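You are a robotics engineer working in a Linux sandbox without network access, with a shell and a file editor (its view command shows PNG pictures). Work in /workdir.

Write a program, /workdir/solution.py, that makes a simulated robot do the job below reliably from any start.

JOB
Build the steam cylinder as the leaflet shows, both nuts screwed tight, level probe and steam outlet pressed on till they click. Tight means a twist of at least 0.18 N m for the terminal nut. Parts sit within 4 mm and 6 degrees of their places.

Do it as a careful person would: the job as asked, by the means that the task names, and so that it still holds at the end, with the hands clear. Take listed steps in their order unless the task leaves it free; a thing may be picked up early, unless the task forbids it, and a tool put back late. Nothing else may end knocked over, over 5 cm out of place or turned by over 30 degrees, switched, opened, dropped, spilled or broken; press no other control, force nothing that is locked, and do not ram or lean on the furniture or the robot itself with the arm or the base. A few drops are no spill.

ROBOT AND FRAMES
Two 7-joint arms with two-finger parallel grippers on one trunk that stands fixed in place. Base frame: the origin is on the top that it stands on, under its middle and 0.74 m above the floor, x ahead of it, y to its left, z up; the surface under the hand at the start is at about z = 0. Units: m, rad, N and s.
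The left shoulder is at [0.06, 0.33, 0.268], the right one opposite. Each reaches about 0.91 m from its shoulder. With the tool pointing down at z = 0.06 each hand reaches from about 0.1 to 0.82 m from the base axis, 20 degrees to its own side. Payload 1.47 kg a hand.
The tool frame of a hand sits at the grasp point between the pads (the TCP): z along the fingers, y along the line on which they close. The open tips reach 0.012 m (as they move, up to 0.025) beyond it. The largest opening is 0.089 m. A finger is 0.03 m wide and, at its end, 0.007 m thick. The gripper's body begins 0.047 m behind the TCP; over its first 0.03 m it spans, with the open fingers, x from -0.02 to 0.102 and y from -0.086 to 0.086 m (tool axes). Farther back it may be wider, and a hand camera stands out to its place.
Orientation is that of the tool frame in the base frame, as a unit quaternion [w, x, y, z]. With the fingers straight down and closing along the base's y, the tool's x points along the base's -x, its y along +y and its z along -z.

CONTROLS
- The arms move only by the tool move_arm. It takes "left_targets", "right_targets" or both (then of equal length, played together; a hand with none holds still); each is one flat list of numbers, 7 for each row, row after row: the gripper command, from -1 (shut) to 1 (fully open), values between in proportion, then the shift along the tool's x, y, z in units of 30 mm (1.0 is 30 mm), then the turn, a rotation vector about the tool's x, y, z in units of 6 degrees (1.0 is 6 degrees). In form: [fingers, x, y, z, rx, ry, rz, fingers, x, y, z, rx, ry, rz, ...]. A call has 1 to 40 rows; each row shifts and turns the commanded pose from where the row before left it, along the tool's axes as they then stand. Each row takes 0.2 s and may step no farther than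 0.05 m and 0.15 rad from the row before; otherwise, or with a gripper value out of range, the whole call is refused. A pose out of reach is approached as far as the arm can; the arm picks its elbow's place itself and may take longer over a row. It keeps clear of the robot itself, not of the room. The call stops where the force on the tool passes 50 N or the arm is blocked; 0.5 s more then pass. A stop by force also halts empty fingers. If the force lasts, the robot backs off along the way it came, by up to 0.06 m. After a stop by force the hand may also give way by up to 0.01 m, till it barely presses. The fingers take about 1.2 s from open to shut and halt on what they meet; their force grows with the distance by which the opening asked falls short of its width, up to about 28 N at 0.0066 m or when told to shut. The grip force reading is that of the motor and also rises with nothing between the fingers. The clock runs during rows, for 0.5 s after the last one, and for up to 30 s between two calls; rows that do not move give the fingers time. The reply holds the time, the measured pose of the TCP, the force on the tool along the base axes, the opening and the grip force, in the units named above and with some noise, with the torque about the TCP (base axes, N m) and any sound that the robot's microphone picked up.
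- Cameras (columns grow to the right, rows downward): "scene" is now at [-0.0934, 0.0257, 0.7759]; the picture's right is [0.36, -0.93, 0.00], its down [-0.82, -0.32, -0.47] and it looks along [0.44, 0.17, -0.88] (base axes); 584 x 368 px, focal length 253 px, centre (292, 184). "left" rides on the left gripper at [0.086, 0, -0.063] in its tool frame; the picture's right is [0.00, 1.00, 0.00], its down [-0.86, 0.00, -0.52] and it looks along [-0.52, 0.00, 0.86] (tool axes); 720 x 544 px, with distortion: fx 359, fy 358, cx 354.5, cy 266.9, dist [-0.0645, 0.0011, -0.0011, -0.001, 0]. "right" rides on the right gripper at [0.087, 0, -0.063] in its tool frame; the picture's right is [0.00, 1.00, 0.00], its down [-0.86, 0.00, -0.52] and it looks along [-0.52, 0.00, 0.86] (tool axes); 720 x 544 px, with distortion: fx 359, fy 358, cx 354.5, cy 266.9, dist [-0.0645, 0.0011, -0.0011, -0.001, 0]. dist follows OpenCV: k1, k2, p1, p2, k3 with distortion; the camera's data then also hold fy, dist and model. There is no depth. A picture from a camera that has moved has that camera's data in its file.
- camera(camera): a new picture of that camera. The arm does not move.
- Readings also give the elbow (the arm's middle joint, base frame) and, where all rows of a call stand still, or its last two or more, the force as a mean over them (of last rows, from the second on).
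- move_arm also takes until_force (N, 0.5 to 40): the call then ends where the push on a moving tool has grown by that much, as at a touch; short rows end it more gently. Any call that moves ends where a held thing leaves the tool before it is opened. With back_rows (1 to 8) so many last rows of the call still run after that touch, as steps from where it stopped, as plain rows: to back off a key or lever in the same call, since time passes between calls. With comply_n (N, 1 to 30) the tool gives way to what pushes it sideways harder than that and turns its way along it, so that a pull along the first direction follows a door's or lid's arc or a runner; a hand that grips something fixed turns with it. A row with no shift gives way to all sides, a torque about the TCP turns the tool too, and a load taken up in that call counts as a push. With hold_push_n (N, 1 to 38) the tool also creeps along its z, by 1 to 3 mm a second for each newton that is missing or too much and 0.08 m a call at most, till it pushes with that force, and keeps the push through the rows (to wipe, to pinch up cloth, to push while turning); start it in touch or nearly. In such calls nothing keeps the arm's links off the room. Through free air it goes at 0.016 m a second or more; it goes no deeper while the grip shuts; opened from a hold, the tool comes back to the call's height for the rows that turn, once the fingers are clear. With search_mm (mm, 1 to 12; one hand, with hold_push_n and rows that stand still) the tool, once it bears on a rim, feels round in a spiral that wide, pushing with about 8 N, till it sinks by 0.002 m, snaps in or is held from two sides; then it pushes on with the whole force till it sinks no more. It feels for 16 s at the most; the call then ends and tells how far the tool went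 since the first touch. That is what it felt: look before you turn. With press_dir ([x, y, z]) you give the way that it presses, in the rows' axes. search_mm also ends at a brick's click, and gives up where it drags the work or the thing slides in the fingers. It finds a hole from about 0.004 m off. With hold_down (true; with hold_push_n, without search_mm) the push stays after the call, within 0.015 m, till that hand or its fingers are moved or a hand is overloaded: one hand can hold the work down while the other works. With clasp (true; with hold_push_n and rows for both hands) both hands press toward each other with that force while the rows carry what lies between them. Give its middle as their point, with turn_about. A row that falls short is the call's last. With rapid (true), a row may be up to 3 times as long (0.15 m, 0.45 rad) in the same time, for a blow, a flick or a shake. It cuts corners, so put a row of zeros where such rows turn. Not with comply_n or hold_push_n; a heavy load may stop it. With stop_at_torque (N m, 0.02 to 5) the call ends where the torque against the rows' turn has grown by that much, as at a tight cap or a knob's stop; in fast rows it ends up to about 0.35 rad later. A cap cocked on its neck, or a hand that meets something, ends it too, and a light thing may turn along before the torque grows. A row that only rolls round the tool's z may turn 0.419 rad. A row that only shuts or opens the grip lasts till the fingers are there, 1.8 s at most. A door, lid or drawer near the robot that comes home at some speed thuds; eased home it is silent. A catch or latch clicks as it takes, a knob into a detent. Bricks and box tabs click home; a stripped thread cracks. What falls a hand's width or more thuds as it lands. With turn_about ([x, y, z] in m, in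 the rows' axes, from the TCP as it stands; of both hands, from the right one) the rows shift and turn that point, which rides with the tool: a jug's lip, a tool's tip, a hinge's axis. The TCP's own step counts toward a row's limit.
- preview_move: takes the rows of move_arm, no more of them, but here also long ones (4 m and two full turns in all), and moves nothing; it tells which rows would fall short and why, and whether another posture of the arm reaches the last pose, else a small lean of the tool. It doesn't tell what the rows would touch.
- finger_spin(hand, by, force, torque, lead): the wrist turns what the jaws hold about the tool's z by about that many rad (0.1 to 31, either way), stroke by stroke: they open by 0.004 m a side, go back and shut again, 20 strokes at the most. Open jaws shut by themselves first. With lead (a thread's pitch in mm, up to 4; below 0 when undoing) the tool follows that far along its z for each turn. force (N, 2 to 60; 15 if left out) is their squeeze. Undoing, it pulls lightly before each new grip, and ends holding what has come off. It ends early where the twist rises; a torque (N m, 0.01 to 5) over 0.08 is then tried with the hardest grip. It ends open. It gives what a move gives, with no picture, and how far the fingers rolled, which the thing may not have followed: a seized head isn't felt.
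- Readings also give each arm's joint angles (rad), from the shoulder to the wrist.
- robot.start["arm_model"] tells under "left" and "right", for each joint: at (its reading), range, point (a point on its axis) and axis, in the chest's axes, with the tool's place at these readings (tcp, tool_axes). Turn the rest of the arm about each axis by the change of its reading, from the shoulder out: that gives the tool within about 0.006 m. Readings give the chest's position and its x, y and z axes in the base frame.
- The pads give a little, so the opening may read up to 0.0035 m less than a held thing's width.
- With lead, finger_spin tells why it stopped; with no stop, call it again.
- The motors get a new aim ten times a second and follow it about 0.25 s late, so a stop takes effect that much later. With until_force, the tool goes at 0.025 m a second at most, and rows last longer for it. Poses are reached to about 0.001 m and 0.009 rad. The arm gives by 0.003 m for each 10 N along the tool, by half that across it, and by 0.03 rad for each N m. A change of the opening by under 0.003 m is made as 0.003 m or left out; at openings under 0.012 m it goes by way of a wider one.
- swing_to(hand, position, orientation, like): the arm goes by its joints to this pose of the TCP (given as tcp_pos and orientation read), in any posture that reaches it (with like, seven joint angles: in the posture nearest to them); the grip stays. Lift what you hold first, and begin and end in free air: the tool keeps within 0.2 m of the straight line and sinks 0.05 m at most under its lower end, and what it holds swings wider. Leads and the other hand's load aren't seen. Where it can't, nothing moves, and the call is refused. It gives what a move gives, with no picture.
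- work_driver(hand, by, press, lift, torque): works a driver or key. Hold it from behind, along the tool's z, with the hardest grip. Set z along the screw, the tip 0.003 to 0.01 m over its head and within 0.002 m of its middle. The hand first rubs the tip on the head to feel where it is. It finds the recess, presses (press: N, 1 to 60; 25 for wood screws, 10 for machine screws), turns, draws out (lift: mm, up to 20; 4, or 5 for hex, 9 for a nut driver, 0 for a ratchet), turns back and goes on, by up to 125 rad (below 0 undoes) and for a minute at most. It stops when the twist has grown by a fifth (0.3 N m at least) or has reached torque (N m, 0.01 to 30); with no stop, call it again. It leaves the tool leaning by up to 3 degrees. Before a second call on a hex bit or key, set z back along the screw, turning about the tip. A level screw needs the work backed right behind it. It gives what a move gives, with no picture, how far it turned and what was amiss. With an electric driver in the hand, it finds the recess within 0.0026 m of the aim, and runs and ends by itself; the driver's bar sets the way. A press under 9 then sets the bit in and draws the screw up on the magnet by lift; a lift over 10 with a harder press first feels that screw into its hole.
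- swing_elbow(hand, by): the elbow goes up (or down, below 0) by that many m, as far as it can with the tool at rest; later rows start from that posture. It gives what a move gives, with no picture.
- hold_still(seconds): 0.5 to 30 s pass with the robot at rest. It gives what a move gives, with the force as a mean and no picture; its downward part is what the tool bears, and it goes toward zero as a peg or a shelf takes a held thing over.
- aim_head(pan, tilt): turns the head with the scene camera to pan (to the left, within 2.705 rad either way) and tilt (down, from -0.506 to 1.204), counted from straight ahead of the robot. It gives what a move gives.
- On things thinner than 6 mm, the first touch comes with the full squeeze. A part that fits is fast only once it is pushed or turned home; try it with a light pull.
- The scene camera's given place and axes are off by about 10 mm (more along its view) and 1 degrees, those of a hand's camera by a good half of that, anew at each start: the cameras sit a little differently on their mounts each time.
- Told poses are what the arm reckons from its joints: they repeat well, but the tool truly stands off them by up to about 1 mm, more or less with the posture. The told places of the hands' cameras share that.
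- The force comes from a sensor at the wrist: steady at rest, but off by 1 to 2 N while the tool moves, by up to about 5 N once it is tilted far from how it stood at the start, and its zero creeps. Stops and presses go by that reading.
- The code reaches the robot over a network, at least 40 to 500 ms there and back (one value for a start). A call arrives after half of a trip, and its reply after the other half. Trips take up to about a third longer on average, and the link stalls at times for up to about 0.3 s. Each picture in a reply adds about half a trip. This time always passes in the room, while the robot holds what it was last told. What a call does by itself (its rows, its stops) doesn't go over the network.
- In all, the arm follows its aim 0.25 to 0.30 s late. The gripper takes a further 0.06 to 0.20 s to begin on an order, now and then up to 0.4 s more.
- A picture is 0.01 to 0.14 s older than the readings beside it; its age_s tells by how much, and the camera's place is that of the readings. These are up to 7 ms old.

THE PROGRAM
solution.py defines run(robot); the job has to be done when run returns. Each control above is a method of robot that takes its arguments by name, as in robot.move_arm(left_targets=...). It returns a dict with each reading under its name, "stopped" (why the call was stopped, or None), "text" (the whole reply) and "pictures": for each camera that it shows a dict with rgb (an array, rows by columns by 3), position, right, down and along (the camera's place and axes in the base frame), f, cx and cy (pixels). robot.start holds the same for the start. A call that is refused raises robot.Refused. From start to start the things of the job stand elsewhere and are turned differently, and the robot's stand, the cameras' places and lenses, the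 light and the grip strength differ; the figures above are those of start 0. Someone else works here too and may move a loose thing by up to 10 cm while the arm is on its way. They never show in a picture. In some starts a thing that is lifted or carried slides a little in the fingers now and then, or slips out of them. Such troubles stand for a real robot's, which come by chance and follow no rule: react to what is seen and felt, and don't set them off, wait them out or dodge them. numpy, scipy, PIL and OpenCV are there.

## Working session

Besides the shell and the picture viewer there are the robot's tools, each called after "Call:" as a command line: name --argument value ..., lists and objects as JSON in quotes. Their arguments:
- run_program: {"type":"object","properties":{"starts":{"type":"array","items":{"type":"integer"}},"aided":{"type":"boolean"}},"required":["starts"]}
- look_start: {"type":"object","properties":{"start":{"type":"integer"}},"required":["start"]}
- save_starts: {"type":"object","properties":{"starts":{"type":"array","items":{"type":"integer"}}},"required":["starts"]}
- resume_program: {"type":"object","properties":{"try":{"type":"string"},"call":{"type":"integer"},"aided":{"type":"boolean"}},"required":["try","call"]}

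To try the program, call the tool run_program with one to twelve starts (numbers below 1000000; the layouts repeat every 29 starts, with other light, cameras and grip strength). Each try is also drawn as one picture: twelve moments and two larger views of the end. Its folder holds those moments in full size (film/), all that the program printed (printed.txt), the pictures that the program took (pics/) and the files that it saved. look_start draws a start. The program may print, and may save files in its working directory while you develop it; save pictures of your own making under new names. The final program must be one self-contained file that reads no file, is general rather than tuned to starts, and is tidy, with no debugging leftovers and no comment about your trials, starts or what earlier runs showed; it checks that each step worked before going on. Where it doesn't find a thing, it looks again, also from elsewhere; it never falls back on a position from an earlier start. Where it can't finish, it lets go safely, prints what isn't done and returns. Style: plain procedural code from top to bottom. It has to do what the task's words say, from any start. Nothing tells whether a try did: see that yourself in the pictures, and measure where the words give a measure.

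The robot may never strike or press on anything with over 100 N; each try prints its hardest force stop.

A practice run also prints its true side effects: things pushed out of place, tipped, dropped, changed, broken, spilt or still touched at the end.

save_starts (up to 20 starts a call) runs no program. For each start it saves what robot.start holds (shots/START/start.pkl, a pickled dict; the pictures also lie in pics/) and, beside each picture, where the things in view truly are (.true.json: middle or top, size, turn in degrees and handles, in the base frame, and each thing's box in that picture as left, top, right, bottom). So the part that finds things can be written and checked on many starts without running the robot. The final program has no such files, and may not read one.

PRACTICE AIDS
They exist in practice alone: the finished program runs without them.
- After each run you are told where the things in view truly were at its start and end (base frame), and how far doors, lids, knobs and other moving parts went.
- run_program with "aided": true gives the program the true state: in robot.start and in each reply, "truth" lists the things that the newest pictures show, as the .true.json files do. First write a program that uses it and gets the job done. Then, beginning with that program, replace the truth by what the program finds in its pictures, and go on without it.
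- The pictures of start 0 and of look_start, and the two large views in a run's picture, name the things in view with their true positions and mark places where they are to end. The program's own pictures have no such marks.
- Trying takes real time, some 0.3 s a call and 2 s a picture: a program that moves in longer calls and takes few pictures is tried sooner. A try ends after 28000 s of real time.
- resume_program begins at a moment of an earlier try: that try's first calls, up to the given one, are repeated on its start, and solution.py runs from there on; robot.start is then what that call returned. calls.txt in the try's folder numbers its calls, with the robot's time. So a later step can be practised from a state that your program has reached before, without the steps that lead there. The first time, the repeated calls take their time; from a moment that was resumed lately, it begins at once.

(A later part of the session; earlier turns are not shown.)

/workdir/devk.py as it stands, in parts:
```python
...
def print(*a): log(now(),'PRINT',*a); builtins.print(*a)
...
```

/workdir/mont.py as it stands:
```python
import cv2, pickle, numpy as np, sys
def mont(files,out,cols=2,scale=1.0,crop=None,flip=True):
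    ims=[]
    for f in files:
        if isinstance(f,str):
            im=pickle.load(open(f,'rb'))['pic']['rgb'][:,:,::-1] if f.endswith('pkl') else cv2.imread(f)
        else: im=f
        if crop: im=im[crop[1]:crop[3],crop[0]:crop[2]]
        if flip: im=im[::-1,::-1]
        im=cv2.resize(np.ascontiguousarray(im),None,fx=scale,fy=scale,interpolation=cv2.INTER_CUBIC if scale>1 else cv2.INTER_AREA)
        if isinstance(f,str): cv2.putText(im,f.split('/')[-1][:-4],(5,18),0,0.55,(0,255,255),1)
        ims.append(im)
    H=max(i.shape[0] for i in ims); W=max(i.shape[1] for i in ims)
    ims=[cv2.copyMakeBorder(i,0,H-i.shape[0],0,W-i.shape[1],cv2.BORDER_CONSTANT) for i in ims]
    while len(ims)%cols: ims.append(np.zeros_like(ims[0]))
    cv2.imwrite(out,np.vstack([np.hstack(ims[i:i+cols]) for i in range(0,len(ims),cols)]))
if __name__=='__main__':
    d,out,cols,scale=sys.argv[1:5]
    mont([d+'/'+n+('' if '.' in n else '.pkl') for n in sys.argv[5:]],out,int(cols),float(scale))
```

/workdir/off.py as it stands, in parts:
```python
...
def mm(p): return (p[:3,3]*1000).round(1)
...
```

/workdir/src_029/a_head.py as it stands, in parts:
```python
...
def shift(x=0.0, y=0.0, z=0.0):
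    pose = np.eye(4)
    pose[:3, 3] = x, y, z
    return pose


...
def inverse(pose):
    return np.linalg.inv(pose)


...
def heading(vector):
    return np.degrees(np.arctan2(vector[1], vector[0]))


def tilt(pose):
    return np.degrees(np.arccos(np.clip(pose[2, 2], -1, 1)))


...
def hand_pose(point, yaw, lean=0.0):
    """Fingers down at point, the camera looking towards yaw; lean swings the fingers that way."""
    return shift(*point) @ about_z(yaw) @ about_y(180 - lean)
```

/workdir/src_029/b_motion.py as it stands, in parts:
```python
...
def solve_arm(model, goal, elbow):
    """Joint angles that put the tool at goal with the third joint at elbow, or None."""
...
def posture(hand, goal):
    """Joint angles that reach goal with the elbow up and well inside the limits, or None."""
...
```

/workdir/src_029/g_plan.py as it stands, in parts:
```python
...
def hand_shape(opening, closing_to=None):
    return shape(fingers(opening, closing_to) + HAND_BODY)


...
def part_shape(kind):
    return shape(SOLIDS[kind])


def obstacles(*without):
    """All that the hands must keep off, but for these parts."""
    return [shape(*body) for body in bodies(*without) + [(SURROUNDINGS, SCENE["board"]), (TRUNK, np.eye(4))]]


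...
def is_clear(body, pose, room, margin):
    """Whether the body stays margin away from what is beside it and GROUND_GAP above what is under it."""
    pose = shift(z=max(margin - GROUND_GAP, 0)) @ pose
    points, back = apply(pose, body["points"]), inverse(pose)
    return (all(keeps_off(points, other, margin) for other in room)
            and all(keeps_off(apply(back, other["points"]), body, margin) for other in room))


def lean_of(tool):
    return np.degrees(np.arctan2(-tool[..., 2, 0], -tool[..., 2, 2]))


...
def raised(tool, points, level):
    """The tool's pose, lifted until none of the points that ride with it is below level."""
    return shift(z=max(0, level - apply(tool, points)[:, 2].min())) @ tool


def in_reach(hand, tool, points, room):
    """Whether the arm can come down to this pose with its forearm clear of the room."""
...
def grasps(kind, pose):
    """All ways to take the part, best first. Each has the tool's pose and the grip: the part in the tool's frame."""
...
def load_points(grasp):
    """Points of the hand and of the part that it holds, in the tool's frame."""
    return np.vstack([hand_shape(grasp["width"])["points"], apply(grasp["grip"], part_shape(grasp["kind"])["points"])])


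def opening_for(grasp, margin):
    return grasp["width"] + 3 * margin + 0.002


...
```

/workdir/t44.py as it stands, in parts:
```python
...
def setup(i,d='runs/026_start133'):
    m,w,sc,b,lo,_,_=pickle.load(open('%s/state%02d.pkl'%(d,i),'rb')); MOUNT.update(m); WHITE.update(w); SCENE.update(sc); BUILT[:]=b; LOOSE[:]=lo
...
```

```bash
cd /workdir && grep -n "STEP 9" -A60 runs/029_start193/log.txt | cut -c1-230 | head -70
```

```text
120: 977.0   66 #431 STEP 9 nut
121- 987.6   68 #438   identify v95,96 0.55 nut [175.5, 236.2, 12.2] t59.5 h-179 ERR [-1.5, 0.2, 0.2] true t58 y-37
122- 987.6  208 #438 PRINT Trying again: no way was found to grip the nut
123: 987.6  208 #438 STEP 9 nut
124-1026.5  208 #443   review v97,98 [353.5, 180.4, 0.1] 0.9  [[0.355, 0.18, 0.081]]
125-1026.5  208 #443   seated v97,98 0.09 None
126-1044.6  221 #453   lead 0 v99,100,101,102 0.27 nut [175.2, 235.6, 12.6] t60.5 h-171 ERR [-1.8, -0.4, 0.6] true t58 y-37
127-1071.5  223 #461   identify v103,104 0.54 nut [175.6, 236.3, 12.0] t59.2 h-179 ERR [-1.4, 0.3, 0.0] true t58 y-37
128-1071.5  223 #461 stock 3 of 3 o[301, -213] t101 p[297, -70] t94 n[174, 236] t59
129-1085.6  224 #469   identify v105,106 0.53 nut [175.6, 236.2, 11.9] t59.3 h180 ERR [-1.4, 0.2, -0.1] true t58 y-37
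130-1085.6  365 #469 PRINT Trying again: no way was found to grip the nut
131:1085.6  365 #469 STEP 9 nut
132-1124.4  366 #474   review v107,108 [353.5, 180.5, 0.3] 0.9  [[0.355, 0.18, 0.081]]
133-1124.4  366 #474   seated v107,108 0.09 None
134-1169.3  380 #491   identify v113,114 0.54 nut [175.5, 236.3, 11.9] t59.2 h-179 ERR [-1.5, 0.3, -0.1] true t58 y-37
135-1169.3  380 #491 stock 3 of 3 o[301, -213] t101 p[296, -69] t79 n[174, 236] t59
136-1183.1  381 #499   identify v115,116 0.53 nut [175.7, 236.0, 11.6] t59.2 h-180 ERR [-1.3, 0.0, -0.4] true t58 y-37
137-1183.1  515 #499 PRINT Trying again: no way was found to grip the nut
138:1183.1  515 #499 STEP 9 nut
139-1222.0  516 #504   review v117,118 [353.6, 180.4, 0.0] 0.8  [[0.355, 0.18, 0.081]]
140-1222.0  516 #504   seated v117,118 0.08 None
141-1265.1  528 #521   identify v123,124 0.52 nut [175.5, 236.1, 11.6] t59.2 h-179 ERR [-1.5, 0.1, -0.4] true t58 y-37
142-1265.1  528 #521 stock 3 of 3 o[301, -213] t101 p[295, -69] t80 n[174, 236] t59
143-1278.9  529 #529   identify v125,126 0.53 nut [175.5, 236.2, 11.7] t59.1 h-179 ERR [-1.5, 0.2, -0.3] true t58 y-37
144-1278.9  671 #529 PRINT Trying again: no way was found to grip the nut
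145:1278.9  671 #529 STEP 9 nut
146-1317.8  672 #534   review v127,128 [353.8, 180.6, 0.2] 0.9  [[0.355, 0.18, 0.081]]
147-1317.8  672 #534   seated v127,128 0.08 None
148-1334.3  684 #543   lead 0 v129,130,131,132 0.24 nut [177.7, 234.8, 12.8] t67.7 h169 ERR [0.7, -1.2, 0.8] true t58 y-37
149-1360.0  685 #551   identify v133,134 0.53 nut [175.4, 236.0, 11.7] t59.1 h-180 ERR [-1.6, -0.0, -0.3] true t58 y-37
150-1360.0  685 #551 stock 3 of 3 o[301, -213] t101 p[296, -69] t81 n[174, 236] t59
151-1374.0  686 #559   identify v135,136 0.56 nut [175.4, 236.4, 11.3] t59.1 h-178 ERR [-1.6, 0.4, -0.7] true t58 y-37
152-1374.0  702 #559   grasp left y-170 l33 [174.4, 241.5, 35.6] w 0.0256 open 0.0306 pad [11.0, 0.0, 19.8]
153-1403.5  702 #565   follow v137 0.41 d [0.6, 0.6, -0.0] nut [176.0, 237.0, 12.5] t59.1 h-178 ERR [-1.0, 1.0, 0.5] true t58 y-37
154-1408.2  702 #567   lay down at [436.9, -185.7, 24.8] t90
155-1422.0  703 #572   grip v138 0.29 d [-0.1, 0.8, -2.3] [0.0, -0.0, 0.4] w 0.0261 nut [441.5, -180.9, 56.6] t89.9 h45 ERR [-0.5, 0.1, 0.6] true t86 y139 PRIOR  [1.0, 0.4, -0.2] 
156-1444.2  704 #583   identify v139,140 0.45 nut [443.6, -181.8, 24.8] t90.0 h45 ERR [-1.4, 0.2, -0.2] true t90 y135
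157-1444.2  704 #583   grasp left y45 l-68 [455.9, -169.5, 39.6] w 0.0256 open 0.0396 pad [-8.0, 0.0, 19.8]
158-1458.2  704 #590   follow v141 0.40 d [0.9, 1.3, -0.0] nut [444.5, -180.5, 24.8] t90.0 h45 ERR [-0.5, 1.5, -0.2] true t90 y135
159-1463.0  704 #592   lay down at [443.3, -179.3, 12.0] t0
160-1468.6  705 #595   grip v142 0.6 d [0.1, 0.0, 0.4] [0.0, 0.0, -0.0] w 0.0261 nut [443.8, -179.3, 54.5] t0.2 h15 ERR [0.8, 0.7, 0.5] true t0 y164 PRIOR  [-0.2, 0.4, 0.5] 
161-1491.3  706 #606   identify v143,144 0.46 nut [441.7, -179.5, 19.1] t0.0 h-0 ERR [-1.3, 0.5, 0.1] true t0 y164
162-1491.3  706 #606   grasp right y-156 l0 [441.7, -179.5, 40.8] w 0.0256 open 0.0396 pad [0.0, 0.0, 19.8]
163-1496.0  706 #609   follow v145 0.46 d [0.0, 0.0, -0.0] nut [441.7, -179.5, 19.0] t0.0 h-0 ERR [-1.3, 0.5, 0.0] true t0 y164
164-1510.0  706 #617   grip v146 0.55 d [-0.0, -1.3, -1.6] [-0.1, 0.0, -0.2] w 0.0257 nut [353.7, 131.3, 214.0] t0.1 h-129 ERR [-1.3, 0.3, 1.0] true t1 y-170 PRIOR  [-0.5, -0.8, 0.1] 
165-1510.0  706 #617   review v146 [353.8, 180.2, 0.6] 0.3  [[0.355, 0.18, 0.081]]
166-1516.2  706 #622   sink True dz 0.2 F [-0.5, 0.7, 4.1]
167-1532.0  707 #631   review v147,148 [353.8, 180.5, 0.2] 0.9  [[0.355, 0.18, 0.081]]
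168-1532.0  707 #631   seated v147,148 0.56 dz 6.4 nut [354.4, 129.9, 180.4] t1.8 h0 ERR [-0.6, -0.1, 0.4] true t0 y-172
169-1532.0  707 #631   grasp left y-139 l0 [354.6, 129.8, 199.3] w None open 0.0396 pad 
170-1537.0  707 #635   follow v149 0.53 d [-0.7, 0.6, 0.0] nut [353.8, 130.4, 180.4] t0.0 h0 ERR [-1.2, 0.4, 0.4] true t0 y-172
171-    1592.9  707 #637 finge l  p [354.6, 130.9, 196.0] y81 l-0 q [31, -20, 3, 143, 1, 57, -66] F [0.1, 1.6, 1.3] w 0.0386 fingers rolled: 14.992 | strokes: 6
172-    1650.3  707 #639 finge l  p [354.4, 131.2, 194.1] y81 l-0 q [29, -21, 5, 144, 2, 56, -66] F [-0.1, 1.7, 1.0] w 0.0382 fingers rolled: 14.992 | strokes: 6
173-    1691.8  707 #641 finge l  p [354.2, 131.2, 192.5] y-222 l-0 q [20, -21, 13, 143, 5, 57, -13] F [-0.1, 1.8, 1.3] w 0.0382 fingers rolled: 7.383 | strokes: 5 | stopped: the twist at the wrist rose to the torque asked for
174-1703.8  708 #649   review v150,151 [353.9, 180.8, 0.2] 0.9  [[0.355, 0.18, 0.081]]
175-1703.8  708 #649   seated v150,151 0.57 dz -0.0 nut [354.0, 130.3, 174.0] t1.3 h1 ERR [-1.0, 0.3, -0.0] true t0 y-176
176-1703.8  708 #649 STEP 10 probe
177-1717.2  709 #656   identify v152,153 0.49 probe [310.9, -78.4, 20.7] t90.0 h147 ERR [-1.1, 0.6, 0.7] true t90 y58
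178-1717.2  710 #656   grasp left y-213 l0 [295.7, -68.7, 38.5] w 0.016 open 0.0300 pad [0.0, 0.0, 18.5]
179-1730.0  710 #662   follow v154 0.38 d [0.7, 0.3, -0.0] probe [311.5, -78.1, 20.0] t90.0 h147 ERR [-0.5, 0.9, -0.0] true t90 y58
180-1735.0  710 #664   lay down at [411.3, -211.2, 20.0] t90
181-1745.8  711 #669   grip v155 0.41 d [0.0, 0.3, 1.3] [-0.0, -0.0, -0.7] w 0.0156 probe [431.4, -190.9, 49.1] t90.0 h46 ERR [0.4, 1.1, -1.9] true t90 y-47 PRIOR  [0.2, 0.8, 0.4] 
182-1766.8  711 #680   identify v156,157 0.44 probe [429.4, -192.5, 20.6] t90.0 h45 ERR [-1.6, -0.5, 0.6] true t90 y-46
183-1766.8  712 #680   grasp right y45 l-68 [450.7, -171.2, 36.8] w 0.016 open 0.0300 pad [-11.0, 0.0, 17.5]
184-1778.3  712 #685   follow v158 0.47 d [0.8, 1.0, 0.0] probe [430.2, -191.5, 20.0] t90.0 h45 ERR [-0.8, 0.5, 0.0] true t90 y-46
185-1787.9  712 #689   NOSWING right [300.4, 195.9, 318.3] y-71 l22
186-1797.6  712 #693   grip v159 0.44 d [0.3, -1.1, 0.8] [0.2, -0.0, -0.0] w 0.0156 probe [304.8, 180.1, 205.6] t0.2 h-71 ERR [-1.2, -0.9, -0.4] true t1 y118 PRIOR  [-0.5, 0.5, 0.0] 
187-1797.6  712 #693   review v159 [354.3, 180.7, 0.7] 0.5  [[0.355, 0.18, 0.081]]
188-    1807.9  712 #698 move_ r {'hold_push_n': 8, 'search_mm': 4} p [303.5, 194.5, 201.3] y-71 l22 q [68, 40, 4, 64, -15, 95, -36] F [-0.2, 0.6, 1.9] w 0.0156 the right tool went since the first touch: [0.0015, -0.0019, -0.0115]
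189-1808.7  712 #699   sink True dz -3.4 F [0.1, 0.8, 1.7]
```

```bash
cd /workdir && cat off.py | head -60; cat mock.py; cat allmock.sh
```

```text
# offline harness
import pickle,glob,time,sys,os
for f in sorted(glob.glob('/workdir/src/*.py')): exec(compile(open(f).read(),f,'exec'))
np.set_printoptions(suppress=True,precision=2,linewidth=170)
def V(d,n):
    p=pickle.load(open('%s/%s.pkl'%(d,n),'rb')); v=make_view(p.get('hand','right'),p['pic'],p['tool'],p['w']); v['truth']=p['truth']; v['name']=n; return v
def T(d,name): return [t for t in pickle.load(open(d+'/all.pkl','rb')) if name in t['name']]
def mm(p): return (p[:3,3]*1000).round(1)
def overlay(v,bodies,others=[],scale=3,pad=15,crop=True,size=None):
    P=[project(v,outline(v,s,pose,others)[0],pose) for s,pose in bodies]; P=np.vstack(P)
    im=v['lens']['rgb'][:,:,::-1]; x0=y0=0
    if crop and len(P):
        x0,y0=np.maximum(P.min(0)-pad,0).astype(int); x1,y1=(P.max(0)+pad).astype(int); im=im[y0:y1,x0:x1]
    if size: scale=size/max(im.shape[:2])
    im=cv2.resize(im,None,fx=scale,fy=scale,interpolation=cv2.INTER_CUBIC)
    im=(255*(im/255.)**.75).astype(np.uint8)
    for u in P-[x0,y0]: cv2.circle(im,tuple(int(round(((k+.5)*scale-.5)*16)) for k in u),16,(255,0,255),-1,cv2.LINE_AA,4)
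    return im
from mont import mont
DS=sorted(glob.glob('/workdir/runs/017_*'))
def fitdims(build,par,free,data,reaches=(3,2,2),sig=1.5):
    """data: list of [views,pose,spreads,others,(mount)]; per-item pose is refitted together with the dimensions"""
    par=dict(par); par0=dict(par)
    def pts(p,sp,eye):
        out=[edges_of(s,sp,eye) for s in build(p) if s['edges']]; return np.vstack([o[0] for o in out]),np.vstack([o[1] for o in out])
    for reach in reaches:
        A=np.eye(len(free))/sig**2*4; b=np.array([(par0[k]-par[k]) for k in free])/sig**2*4; scs=[]
        for it in data:
            views,pose,spreads,others,mount=it; MOUNT.update(mount); solids=build(par)
            sc,pose=refine(views,solids,pose,spreads,others); it[1]=pose; scs.append(sc)
            sp6=np.r_[np.array(spreads[:3])/1000,np.radians(spreads[3:])]; fr=shift(*apply(pose,solids[0]['centre']))
            J=[];g=[];w=[]
            for v in views:
                cam=camera_pose(v); eye=apply(inverse(pose),cam[:3,3]); sp=4*np.linalg.norm(eye-solids[0]['centre'])/359
                P,D=pts(par,sp,eye); ok=in_sight(v,apply(pose,P),[(solids,pose)]+others); tc=inverse(cam)@pose
                u=project(v,apply(tc,P)); al=unit(project(v,apply(tc,P+1e-4*D))-u); n=np.c_[-al[:,1],al[:,0]]
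                cols=[]
                for k in free:
                    for e in (1e-4,-1e-4):
                        Q=pts({**par,k:par[k]+e},sp,eye)[0]
                        if Q.shape==P.shape: break
                    cols.append(((project(v,apply(tc,Q))-u)*n).sum(1)/e)
                for way in np.eye(6): cols.append(((project(v,apply(inverse(cam)@fr@nudge(.01*way*sp6)@inverse(fr)@pose,P))-u)*n).sum(1)/.01)
                gap,tr=nearest_edges(v,u[ok],n[ok],reach); J.append(np.array(cols).T[ok]); g.append(gap); w.append(tr/(1+(gap/(.5*reach))**2))
            J=np.vstack(J);g=np.concatenate(g);w=np.concatenate(w); H=(J.T*w)@J; r=(J.T*w)@g; k=len(free)
            Hi=np.linalg.inv(H[k:,k:]+np.eye(6)); A+=H[:k,:k]-H[:k,k:]@Hi@H[k:,:k]; b+=r[:k]-H[:k,k:]@Hi@r[k:]
        d=np.linalg.solve(A,b)
        for k,x in zip(free,d): par[k]+=x
    print('score %.2f'%np.mean(scs),{k:(round(float(par[k]),2),round(float(s),2)) for k,s in zip(free,np.sqrt(np.diag(np.linalg.inv(A))))})
    return par
def CAL(d): 
    c=pickle.load(open('cal.pkl','rb')); return {h:c[d,h] for h in HANDS}
HH={'strainer':108,'electrode':160,'bar':10,'gasket':5,'lid':24,'washer':5,'nut':14,'probe':56,'outlet':46}
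def compare(kind,pose,truth):
    c=apply(pose,[0,0,HH[kind]/2000]); ts=[t for t in truth if kind in t['name']]
    if not ts: return '%s: no truth'%kind,0
    t=min(ts,key=lambda t:np.linalg.norm(c-t['centre'])); e=(c-t['centre'])*1000
    if t['tilt']>20 and t['tilt']<160: dy=wrapped(heading(pose[:3,2])-t['yaw']-90,180)
    elif kind in('lid','bar','electrode'): dy=wrapped(heading(pose[:3,0])-t['yaw']-(0 if kind=='electrode' else 90),360 if kind=='lid' else 180)
    else: dy=0
# kinematic mock: control flow and planning only; vision is replaced by the truth
import sys,os,glob,pickle,time
for f in sorted(glob.glob('/workdir/src/*.py')): exec(compile(open(f).read(),f,'exec'))
sys.path.insert(0,'/workdir'); from tab import load
LAY=int(sys.argv[1]); st=pickle.load(open('/workdir/shots/0/start.pkl','rb')); th=load(LAY)
HH={'strainer':108,'electrode':160,'bar':10,'gasket':5,'lid':24,'washer':5,'nut':14,'probe':56,'outlet':46}
src=open('/workdir/t8h.py').read(); exec(src[src.index('NAMES='):src.index('def setup')])
WORLD=[{'kind':k,'pose':true_pose(k,t)} for k,n in NAMES.items() for t in th.get(n,[])]
if os.environ.get('NUDGE'):
    for p in WORLD:
        if p['kind']=='probe': p['pose']=shift(*eval(os.environ['NUDGE']))@shift(.1685,.1621,.02)@about_z(-52.7)@about_y(90)
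SH=shift(*th['cylinder shell'][0]['centre'][:2])
class Robot:
    Refused=type('Refused',(Exception,),{})
    start=st
    def __init__(s): s.p={}; s.w={h:FULL_OPENING for h in HANDS}; s.t=0; s.held={}; s.n=0
    def reply(s,**k):
        r=dict(stopped=None,text='',time_s=s.t,pictures={}); s.n+=1
        for h in HANDS:
            p=s.p.setdefault(h,tool_pose(h)); x,y,z,w=Rotation.from_matrix(p[:3,:3]).as_quat()
            r.update({h+'_tcp_pos':p[:3,3].copy(),h+'_orientation':[w,x,y,z],h+'_gripper_width':s.w[h],h+'_wrist_force':[0,0,0],h+'_joint angles':(lambda j:[0]*7 if j is None else j)(posture(h,p))})
            if h in s.held: s.held[h][0]['pose']=p@s.held[h][1]
        r.update(k); return r
    def preview_move(s,**k): return {'text':'every row is in reach'}
    def swing_to(s,hand,position,orientation,like):
        w,x,y,z=orientation; p=shift(*position); p[:3,:3]=Rotation.from_quat([x,y,z,w]).as_matrix(); s.p[hand]=p; s.t+=2.5; return s.reply()
    def hold_still(s,seconds): s.t+=seconds; return s.reply()
    def camera(s,camera): return s.reply(pictures={camera:st['pictures'][camera]})
    def finger_spin(s,hand,**k): s.t+=150; return s.reply(stopped='torque',**{'fingers rolled':15})
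    def move_arm(s,**k):
        h='left' if 'left_targets' in k else 'right'; rows=np.reshape(k[h+'_targets'],(-1,7)); p=s.p.setdefault(h,tool_pose(h))
        for r in rows:
            assert np.linalg.norm(r[1:4])*.03<=.05 and np.linalg.norm(r[4:])*np.radians(6)<=.15,r
            p=p@shift(*(r[1:4]*.03))@turn(r[4:]*np.radians(6)); s.t+=max(.2,np.linalg.norm(r[1:4])*.03/.025*('until_force' in k))
        s.p[h]=p; s.t+=.8; w=(rows[-1,0]+1)/2*FULL_OPENING
        if w>0: s.held.pop(h,None); s.w[h]=w
        elif h not in s.held:
            s.w[h]=0
            if LAST and is_near(LAST[0]['tool'],p,.004,3):
                g=LAST.pop(); part=near(g['kind'],middle(g['kind'],g['tool']@g['grip'])); s.held[h]=(part,inverse(p)@part['pose']); s.w[h]=g['width']
        return s.reply(text='heard: snap' if 'stop_at_torque' in k else '')
LAST=[]
def near(kind,point): return min((p for p in WORLD if p['kind']==kind),key=lambda p:np.linalg.norm(middle(kind,p['pose'])-point))
def make_view(hand,picture,tool,opening): return dict(lens=None,hand=hand,tool=tool,opening=opening)
def find_shell(v): return .6,SH
def calibrate(h,a,b): SCENE.update(shell=SH,board=SH); return .6
def leads(v,kind,n): return [(.5,p['pose']) for p in WORLD if p['kind']==kind and np.linalg.norm((p['pose']-SH)[:2,3])>.08]
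def identify(v,kind,point,*a): assert v; return .5,near(kind,point)['pose']
def follow(v,s,pose,*a): assert v; return .5,pose
def refine(v,s,pose,*a): return .5,pose
def by_colour(v,k,f,o): return f
def measure_grip(v,g): return g['grip']
cd0=come_down_on
def come_down_on(part,g):
    print('   %4.0f %3.0fs %s %s y%.0f l%.0f w%.0f'%(ROBOT['robot'].t,time.process_time(),part['kind'],g['hand'],heading(g['tool'][:3,1])-90,lean_of(g['tool']),g.get('width',0)*1000)); LAST[:]=[g] if 'grip' in g else []; return cd0(part,g)
SAVE=False; os.makedirs('/tmp/mk%d'%LAY,exist_ok=True); os.chdir('/tmp/mk%d'%LAY); open('log.txt','w'); open('calls.log','w')
if len(sys.argv)>2:
    mg0=measure_grip
    def measure_grip(v,g): BEST.append(0); return mg0(v,g)
    exec(open('/workdir/devk.py').read())
if os.environ.get('FORCE'):
    tr0=transfers
    def transfers(kind,pose,goals,room,margins): return tr0(kind,pose,goals,room,(0.007,) if kind=='bar' else margins)
r=Robot(); run(r); print('layout',LAY,'robot time %.0f'%r.t,'calls',r.n,'cpu %.0f'%time.process_time())
seq 0 28 | xargs -P2 -I{} sh -c 'python3 mock.py {} > /tmp/mock{}.txt 2>&1'
for i in $(seq 0 28); do echo "$(tail -1 /tmp/mock$i.txt) picks $(grep -c ' w[1-9]' /tmp/mock$i.txt) $(grep -h -E 'Trying|Stopped|Not done|Error' /tmp/mock$i.txt | head -2 | tr '\n' ' ')"; done
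```

```bash
cd /workdir && cat > t51.py <<'EOF'
from t44 import *
from collections import Counter
setup(9,'runs/029_start193')
part=[p for p in LOOSE if p['kind']=='nut'][0]
print(mm(part['pose']),tilt(part['pose']),heading(part['pose'][:3,2]), 'board',mm(SCENE['board']))
room=obstacles(part)
def why(g,margin):
    h,tool=g['hand'],g['tool']
    if not is_clear(hand_shape(g["width"] + 0.002), inverse(g["grip"]), [part_shape(g["kind"])], 0.0002): return 'self'
    hs=hand_shape(opening_for(g, margin), g["width"])
    for i,o in enumerate(room):
        if not is_clear(hs,tool,[o],margin): return 'room%d/%d'%(i,len(room))
    pts=load_points(g)
    if posture(h,tool) is None: return 'post'
    if posture(h, raised(shift(z=0.09) @ tool, pts, OVER_STUDS + 0.025)) is None: return 'posthigh'
    if not in_reach(h,tool,pts,room): return 'reach'
    return 'OK'
for g in grasps('nut',part['pose']):
    if g['hand']=='left' or lean_of(g['tool'])<-10:
        w=why(g,TIGHT)
        print(g['hand'],'y%.0f l%.0f slope %.2f'%(heading(g['tool'][:3,1])-90,lean_of(g['tool']),g['tool'][2,1]),g['width'],mm(g['pad']),'%.1f'%g['cost'],w)
EOF
python3 t51.py > /tmp/o.txt; head -1 /tmp/o.txt; awk '{print $1,$2,$3,$NF}' /tmp/o.txt | sort | uniq -c | awk '{printf "%s %s %s %s %s; ", $1,$2,$3,$4,$5} END {print ""}' | cut -c1-6000
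```

```text
[181.5 236.3   8.9] 59.10460662304972 -179.30315398626476 board [353.3 180.7   0. ]
1 [181.5 236.3 8.9] ]; 3 left y-171 l-15 room1/6; 1 left y-171 l-30 room1/6; 1 left y-171 l-30 room5/6; 2 left y-171 l-45 room5/6; 2 left y-171 l-68 room5/6; 15 left y-171 l0 room1/6; 3 left y-171 l0 room5/6; 2 left y-171 l15 post; 1 left y-171 l15 room1/6; 2 left y-171 l25 post; 2 left y-171 l33 room0/6; 4 left y-179 l-15 room1/6; 4 left y-179 l-15 room5/6; 4 left y-179 l-30 room1/6; 2 left y-179 l-30 room5/6; 1 left y-179 l-45 room1/6; 4 left y-179 l-45 room5/6; 4 left y-179 l-68 room5/6; 12 left y-179 l0 post; 4 left y-179 l0 room0/6; 12 left y-179 l0 room1/6; 2 left y-179 l0 room4/6; 8 left y-179 l15 room0/6; 6 left y-179 l25 room0/6; 6 left y-179 l33 room0/6; 3 left y-187 l-15 room1/6; 1 left y-187 l-30 room1/6; 1 left y-187 l-30 room5/6; 2 left y-187 l-45 room5/6; 2 left y-187 l-68 room5/6; 3 left y-187 l0 post; 7 left y-187 l0 room0/6; 8 left y-187 l0 room1/6; 3 left y-187 l15 room0/6; 2 left y-187 l25 room0/6; 2 left y-187 l33 room0/6; 2 left y-7 l-15 reach; 1 left y-7 l-15 room1/6; 2 left y-7 l-30 room0/6; 2 left y-7 l-45 room0/6; 2 left y-7 l-68 room0/6; 3 left y-7 l0 post; 15 left y-7 l0 room1/6; 3 left y-7 l15 room1/6; 2 left y-7 l25 room1/6; 1 left y-7 l33 room1/6; 1 left y-7 l33 room5/6; 2 left y1 l-15 post; 6 left y1 l-15 room1/6; 6 left y1 l-30 room0/6; 5 left y1 l-45 room0/6; 4 left y1 l-68 room0/6; 16 left y1 l0 post; 14 left y1 l0 room1/6; 4 left y1 l15 room1/6; 4 left y1 l15 room5/6; 4 left y1 l25 room1/6; 2 left y1 l25 room5/6; 2 left y1 l33 room1/6; 4 left y1 l33 room5/6; 1 left y9 l-15 room1/6; 2 left y9 l-15 room5/6; 2 left y9 l-30 reach; 2 left y9 l-45 room0/6; 2 left y9 l-68 room0/6; 15 left y9 l0 room1/6; 3 left y9 l0 room5/6; 3 left y9 l15 room1/6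; 2 left y9 l25 room1/6; 1 left y9 l33 room1/6; 1 left y9 l33 room5/6; 3 right y-171 l-15 room1/6; 1 right y-171 l-30 room1/6; 1 right y-171 l-30 room5/6; 2 right y-171 l-45 room5/6; 2 right y-171 l-68 room5/6; 4 right y-179 l-15 room1/6; 4 right y-179 l-15 room5/6; 4 right y-179 l-30 room1/6; 2 right y-179 l-30 room5/6; 1 right y-179 l-45 room1/6; 4 right y-179 l-45 room5/6; 4 right y-179 l-68 room5/6; 3 right y-187 l-15 room1/6; 1 right y-187 l-30 room1/6; 1 right y-187 l-30 room5/6; 2 right y-187 l-45 room5/6; 2 right y-187 l-68 room5/6; 2 right y-7 l-15 reach; 1 right y-7 l-15 room1/6; 2 right y-7 l-30 room0/6; 2 right y-7 l-45 room0/6; 2 right y-7 l-68 room0/6; 2 right y1 l-15 reach; 6 right y1 l-15 room1/6; 6 right y1 l-30 room0/6; 5 right y1 l-45 room0/6; 4 right y1 l-68 room0/6; 1 right y9 l-15 room1/6; 2 right y9 l-15 room5/6; 2 right y9 l-30 posthigh; 2 right y9 l-45 room0/6; 2 right y9 l-68 room0/6; 
```

```bash
cd /workdir && cat src/f_find.py
```

```text
# ---------------------------------------------------------------- finding the parts

SCENE = {"board": shift(z=-2), "shell": shift(z=-2)}  # their poses; far out of the way until they are found
BUILT = []   # solids of the cylinder as far as it is built
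LOOSE = []   # the parts still to be fitted: {"kind", "pose"}

RANDOM = np.random.default_rng(0)
TURNS = np.array([about_z(angle) for angle in range(0, 360, 15)])
CERTAIN, SURE, PLAUSIBLE = 0.42, 0.3, 0.2                 # scores of a fit
LEVEL, TIPPED = (3, 3, 0.7, 0.1, 0.1, 4), (3, 3, 2, 5, 5, 5)  # how far a fit may stray, in mm and degrees


def bodies(*without):
    """Everything known that can hide or obstruct a part, as solids and pose."""
    return [(BUILT, SCENE["shell"]), (SOLIDS["board"], SCENE["board"])] + [
        (SOLIDS[part["kind"]], part["pose"]) for part in LOOSE if not any(part is other for other in without)]


def surface(solids, spacing=0.004):
    return np.vstack([edges_of(solid, spacing)[0] for solid in solids])


def middle(kind, pose):
    return apply(pose, SOLIDS[kind][0]["centre"])


def blockers(views, point, reach, without=None):
    """Those solids that lie near enough to the lines of sight to hide something within reach of the point."""
    lines = np.vstack([np.linspace(point, camera_pose(view)[:3, 3], 40) for view in views])
    near = [([solid for solid in solids if distance_to(solid, apply(inverse(pose), lines)).min() < reach + 0.006], pose)
            for solids, pose in bodies(without)]
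    return [body for body in near if body[0]]


def coloured(view, kind, pixels):
    red, green, blue = np.moveaxis(np.log((sample(view["image"], pixels) + 1) / WHITE[view["hand"]]), -1, 0)
    values, ranges = np.stack([red - green, blue - green, green], axis=-1)[..., None, :], np.array(COLOURS[kind])
    return ((values > ranges[..., 0]) & (values < ranges[..., 1])).all(axis=-1).any(axis=-1)


def colour_share(views, kind, pose, others, changes=np.eye(4)):
    """How much of the part would show its colour at this pose, or after each of these small changes of it."""
    if kind not in COLOURS:
        return 1.0
    core = dict(SOLIDS[kind][0])
    core["size"] = np.maximum(core["size"] - 0.003, 0.001)
    if core["round"] and core["hole"]:
        core["hole"] += 0.003
    points = surface([core])
    points = points[::1 + len(points) // 100]
    hits = np.hstack([coloured(view, kind, project(view, points[in_sight(view, apply(pose, points), others)], changes @ pose))
                      for view in views])
    return hits.sum(axis=-1) / (hits.shape[-1] + 1)


def resting(kind, point, level, part_tilt, part_heading):
    """The pose of a part that rests on this level with its middle over the point."""
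    pose = about_z(part_heading) @ about_y(part_tilt)
    lowest = apply(pose, surface(SOLIDS[kind], 0.002))[:, 2].min()
    return shift(*(point[:2] - middle(kind, pose)[:2]), level - lowest) @ pose


def supports():
    """What a part can lie on besides the table, as solids and pose."""
    return [([solid for solid in SOLIDS["board"] if solid["edges"]], SCENE["board"]), (BUILT, SCENE["shell"])]


def levels_near(point):
    """Heights of the surfaces near the point that a part could rest on."""
    aloft = int(point[2] > ON_CYLINDER)
    solids, pose = supports()[aloft]
    local = apply(inverse(pose), point)
    levels = [top_of(solid) for solid in solids if aloft * ON_CYLINDER < top_of(solid) < LID_TOP + 0.003
              and distance_to(solid, np.array([[*local[:2], solid["centre"][2]]]))[0] < 0.03 + 0.05 * aloft]
    if not levels or (abs(local[:2]) > SOLIDS["board"][0]["size"][:2] - 0.02).any():
        levels.append(0.0)
    return sorted(set(np.round(levels, 4)))


def rests_near(kind, point):
    """Poses in which the part could rest near the point, each with how far its fit may stray."""
    stands = apply(SCENE["board"], HOLDERS["electrode"])
    if kind == "electrode" and np.linalg.norm(stands[:, :2] - point[:2], axis=1).min() < 0.012:
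        stand = shift(*point[:2], BOARD_TOP) @ about_z(heading(SCENE["board"][:3, 1]))
        return [(stand @ about_y(lean), (3, 3, 0.5, 1, 0.3, 1)) for lean in np.arange(-2.4, 2.5, 0.8)]
    level_rests, edge_rests = RESTS[kind]
    levels, rests, axis = levels_near(point), [], shift(*point[:2])
    for level in levels:
        for part_tilt, step in level_rests + (edge_rests if level < levels[-1] else ()):
            first = resting(kind, point, level, part_tilt, 0)
            spreads = LEVEL if (part_tilt, step) in level_rests else TIPPED
            rests += [(axis @ about_z(angle) @ inverse(axis) @ first, spreads) for angle in range(0, SYMMETRY.get(kind, 360), step)]
    return rests


def support_gap(kind, pose):
    """How far the part, at this pose, would float above its support; below zero it would sink into it."""
    points = apply(pose, surface(SOLIDS[kind], 0.003))
    gaps = [distance_to(solid, apply(inverse(frame), points)).min() for solids, frame in supports() for solid in solids]
    return min(points[:, 2].min(), *gaps)


def by_colour(views, kind, fit, others):
    """The fit, with its score lowered where its colour is wrong."""
    score, pose = fit
    return score * min(1, 0.4 + 1.2 * colour_share(views, kind, pose, others)), pose


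def judged(views, kind, fit, others):
    """The fit of a loose part, with its score lowered where its colour or its support is wrong."""
    score, pose = by_colour(views, kind, fit, others)
    if kind != "electrode" or tilt(pose) > 10:
        score *= np.exp(-(max(0, abs(support_gap(kind, pose)) - 0.0015) / 0.003) ** 2)
    return score, pose


def weakest_match(views, solids, pose, others):
    """How well the body's edges match in the direction in which they do worst; a mere straight line fails this."""
    matched, count = 0, 2
    for view in views:
        points, normals = outline(view, solids, pose, others)
        weights = (unit(normals @ camera_pose(view)[:2, :2].T) @ TURNS[:12, :2, 0].T) ** 4
        matched = matched + agreement(view, "sharp", project(view, points, pose), normals) @ weights
        count = count + weights.sum(axis=0)
    return (matched / count).min()


def ranked(fits):
    return sorted(fits, key=lambda fit: -fit[0])


def best(fits):
    return ranked(fits)[0]


def shaken(views, kind, pose, others):
    """The pose of a part that may lie askew: tries random changes of its pose and narrows them down round the best."""
    spread = np.diag([0.012] * 3 + [0.25] * 3) ** 2
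    for _ in range(12):
        values = np.vstack([np.zeros(6), RANDOM.multivariate_normal(np.zeros(6), spread, 1000)])
        centre = shift(*middle(kind, pose))
        changes = centre @ nudge(values) @ inverse(centre)
        merits = edge_share(views, SOLIDS[kind], pose, others, changes) + colour_share(views, kind, pose, others, changes) / 2
        elite = np.argsort(-merits)[:25]
        pose, apart = changes[elite[0]] @ pose, values[elite] - values[elite[0]]
        spread = 0.15 * spread + 0.7 * apart.T @ apart / len(apart)
    return pose


def identify(views, kind, point, span, part=None):
    """Finds how a part lies within span of the point; for a known part it tries harder. Gives score and pose."""
    views = [view for view in views if in_picture(view, project(view, point)).all()]
    if not views:
        return 0.0, None
    views, solids = sorted(views, key=lambda view: np.linalg.norm(camera_pose(view)[:3, 3] - point))[:3], SOLIDS[kind]
    others = blockers(views, point, span + np.linalg.norm(surface(solids) - solids[0]["centre"], axis=1).max(), part)

    def fitted(judge, pose, spreads):
        score, pose = judge(views, kind, refine(views, solids, pose, spreads, others), others)
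        return min(score, 1.3 * weakest_match(views, solids, pose, others)), pose

    def merit(fit):
        """Of two poses that fit about equally well, the one that explains more edges is right."""
        return fit[0] * sum(len(outline(view, solids, fit[1], others)[0]) for view in views) ** 0.4

    rough = ranked(scan(views, solids, pose, span, others) + (spreads,) for pose, spreads in rests_near(kind, point))
    likely = ranked(judged(views, kind, fit[:2], others) + fit[2:] for fit in rough[:24])[:6]
    fit = max((fitted(judged, pose, spreads) for _, pose, spreads in likely), key=merit)
    if part is not None and fit[0] < CERTAIN:
        starts = [part["pose"], fit[1]] * 2 + [guess[1] for guess in likely]
        _, pose = max((fitted(by_colour, shaken(views, kind, pose, others), TIPPED) for pose in starts), key=merit)
        other = max((fitted(by_colour, pose @ about_z(angle), TIPPED) for angle in range(0, SYMMETRY.get(kind, 1), 6)), key=merit)
        if other[0] > SURE and merit(other) > 1.25 * merit(fit) and abs(support_gap(kind, other[1])) < 0.012:
            return other
    return fit


def patches(views, kind, count):
    """The places on and round the board, and on the cylinder, where the kind's colour is thickest."""
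    cell = 0.0025
    x, y = np.meshgrid(np.arange(-0.3, 0.32, cell), np.arange(-0.445, 0.445, cell))
    points = apply(SCENE["board"], np.c_[x.ravel(), y.ravel(), np.full(x.size, 0.024)])
    points[np.linalg.norm(points[:, :2] - SCENE["shell"][:2, 3], axis=1) < 0.078, 2] = LID_TOP + 0.007
    for view in views:
        view.setdefault("ground", in_sight(view, points, [(SOLIDS["shell"], SCENE["shell"])]))
    votes = sum(coloured(view, kind, project(view, points)) & view["ground"] for view in views) / (sum(view["ground"] for view in views) + 0.3)
    inner, outer = PATCHES[kind]
    steps = np.arange(-int(1.6 * outer / cell), int(1.6 * outer / cell) + 1) * cell
    radius = np.hypot(steps, steps[:, None])
    inside, around = (radius >= inner) & (radius <= outer), radius > 1.3 * outer
    strength = cv2.filter2D(votes.reshape(x.shape), -1, inside / inside.sum() - 0.7 * around / around.sum()).ravel()
    found = []
    while len(found) < count and strength.max() > 0.06:
        found.append(points[np.argmax(strength)])
        strength[np.linalg.norm(points - found[-1], axis=1) < 2 * outer] = 0
    return found


def leads(views, kind, count):
    """Scores and poses of what looks like such a part in these views, the most likely first."""
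    def fits_at(places, span):
        return [fit for fit in ranked(identify(views, kind, place, span) for place in places) if fit[0] > 0.08]

    if kind in HOLDERS:
        yield from fits_at(apply(SCENE["board"], HOLDERS[kind]), 0.004)
    yield from fits_at(patches(views, "plate" if kind == "electrode" else kind, count + 3), SPANS.get(kind, 0.012))


def find_shell(views):
    """Searches the whole work area for the shell's rim. Gives score and pose."""
    return best(scan(views, SOLIDS["shell"][:2], shift(x, y), 0.04, [])
                for x in np.arange(0.24, 0.53, 0.07) for y in np.arange(-0.2, 0.45, 0.07))


def fit_mount(hand, views, names):
    """Adjusts how the camera sits on the hand, together with the named things' places. Gives the score."""
    def poses(values):
        return [SCENE[name] @ nudge([x, y, 0, 0, 0, angle]) for name, (x, y, angle) in zip(names, values[6:].reshape(-1, 3))]

    def poses_for(values, view):
        return camera_pose(view) @ inverse(nudge(values)) @ inverse(camera_pose(view)) @ poses(values)

    spreads = [0.004] * 3 + [0.01] * 3 + [0.003, 0.003, 0.03] * len(names)
    values, score = adjust(views, [SOLIDS[name] for name in names], poses_for, spreads, [], (5, 4, 3, 3, 2, 2))
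    MOUNT[hand] = MOUNT[hand] @ nudge(values)
    SCENE.update(zip(names, poses(values)))
    return score


def calibrate(hand, round_views, far_views):
    """Measures the camera's mount, the shell and the board, from views all round the shell and others. Gives the score."""
    rows, places = [], []
    for view in round_views:
        _, pose = best(scan([view], SOLIDS["shell"], shift(z=z) @ SCENE["shell"], 0.024, []) for z in np.linspace(-0.016, 0.016, 9))
        places.append(pose[:3, 3])
        rows.append(np.c_[-camera_pose(view)[:3, :3], np.eye(3)[:, :2]])
    rough = np.linalg.lstsq(np.vstack(rows), np.concatenate(places), rcond=None)[0]
    MOUNT[hand] = MOUNT[hand] @ shift(*rough[:3])
    SCENE["shell"] = shift(*rough[3:])
    score = fit_mount(hand, round_views, ["shell"])
    _, SCENE["board"] = best(scan(round_views, SOLIDS["board"], SCENE["shell"] @ about_z(angle), 0.006, [(SOLIDS["shell"], SCENE["shell"])])
                             for angle in np.arange(-5, 5.1, 0.5))
    fit_mount(hand, round_views + far_views, ["shell", "board"])
    rim = apply(SCENE["shell"], edges_of(tube(78.4, 148.9, 149), 0.01)[0])
    WHITE[hand] = np.median(np.vstack([sample(view["image"], project(view, rim)) for view in round_views]), axis=0)
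    return score
```

```bash
cd /workdir && cat > t52.py <<'EOF'
from t44 import *
m=ROBOT['arms']['left']; b=m['point'][0]
for z in (.03,.12,.2,.285):
  for r in (.12,.15,.18,.21,.24):
    o=[]
    for lean in (0,):
        p=np.r_[b[:2]+r*np.array([.77,-.63]),z]
        j=solve_arm(m,hand_pose(p,-39,lean),0)
        o.append(None if j is None else np.degrees(j).round().astype(int).tolist())
    print(z,r,o)
EOF
python3 t52.py; cat loader.py
```

```text
0.03 0.12 [None]
0.03 0.15 [[39, -59, 0, -166, 0, 45, -180]]
0.03 0.18 [[39, -38, 0, -173, 0, 31, -180]]
0.03 0.21 [[39, -26, 0, -179, 0, 25, -180]]
0.03 0.24 [[39, -18, 0, 175, 0, 23, -180]]
0.12 0.12 [[39, -97, 0, -174, 0, 91, -180]]
0.12 0.15 [[39, -79, 0, -177, 0, 76, -180]]
0.12 0.18 [[39, -64, 0, 179, 0, 64, -180]]
0.12 0.21 [[39, -51, 0, 175, 0, 56, -180]]
0.12 0.24 [[39, -41, 0, 170, 0, 51, -180]]
0.2 0.12 [[39, -87, 0, 171, 0, 96, -180]]
0.2 0.15 [[39, -77, 0, 170, 0, 87, -180]]
0.2 0.18 [[39, -66, 0, 167, 0, 80, -180]]
0.2 0.21 [[39, -57, 0, 164, 0, 73, -180]]
0.2 0.24 [[39, -48, 0, 160, 0, 68, -180]]
0.285 0.12 [[39, -77, 0, 155, 0, 102, -180]]
0.285 0.15 [[39, -70, 0, 154, 0, 97, -180]]
0.285 0.18 [[39, -63, 0, 152, 0, 91, -180]]
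0.285 0.21 [[39, -56, 0, 150, 0, 87, -180]]
0.285 0.24 [[39, -49, 0, 147, 0, 83, -180]]
import glob
SAVE=True
for f in sorted(glob.glob('/workdir/src/*.py'))+['/workdir/devk.py']: exec(compile(open(f).read(),f,'exec'))
```

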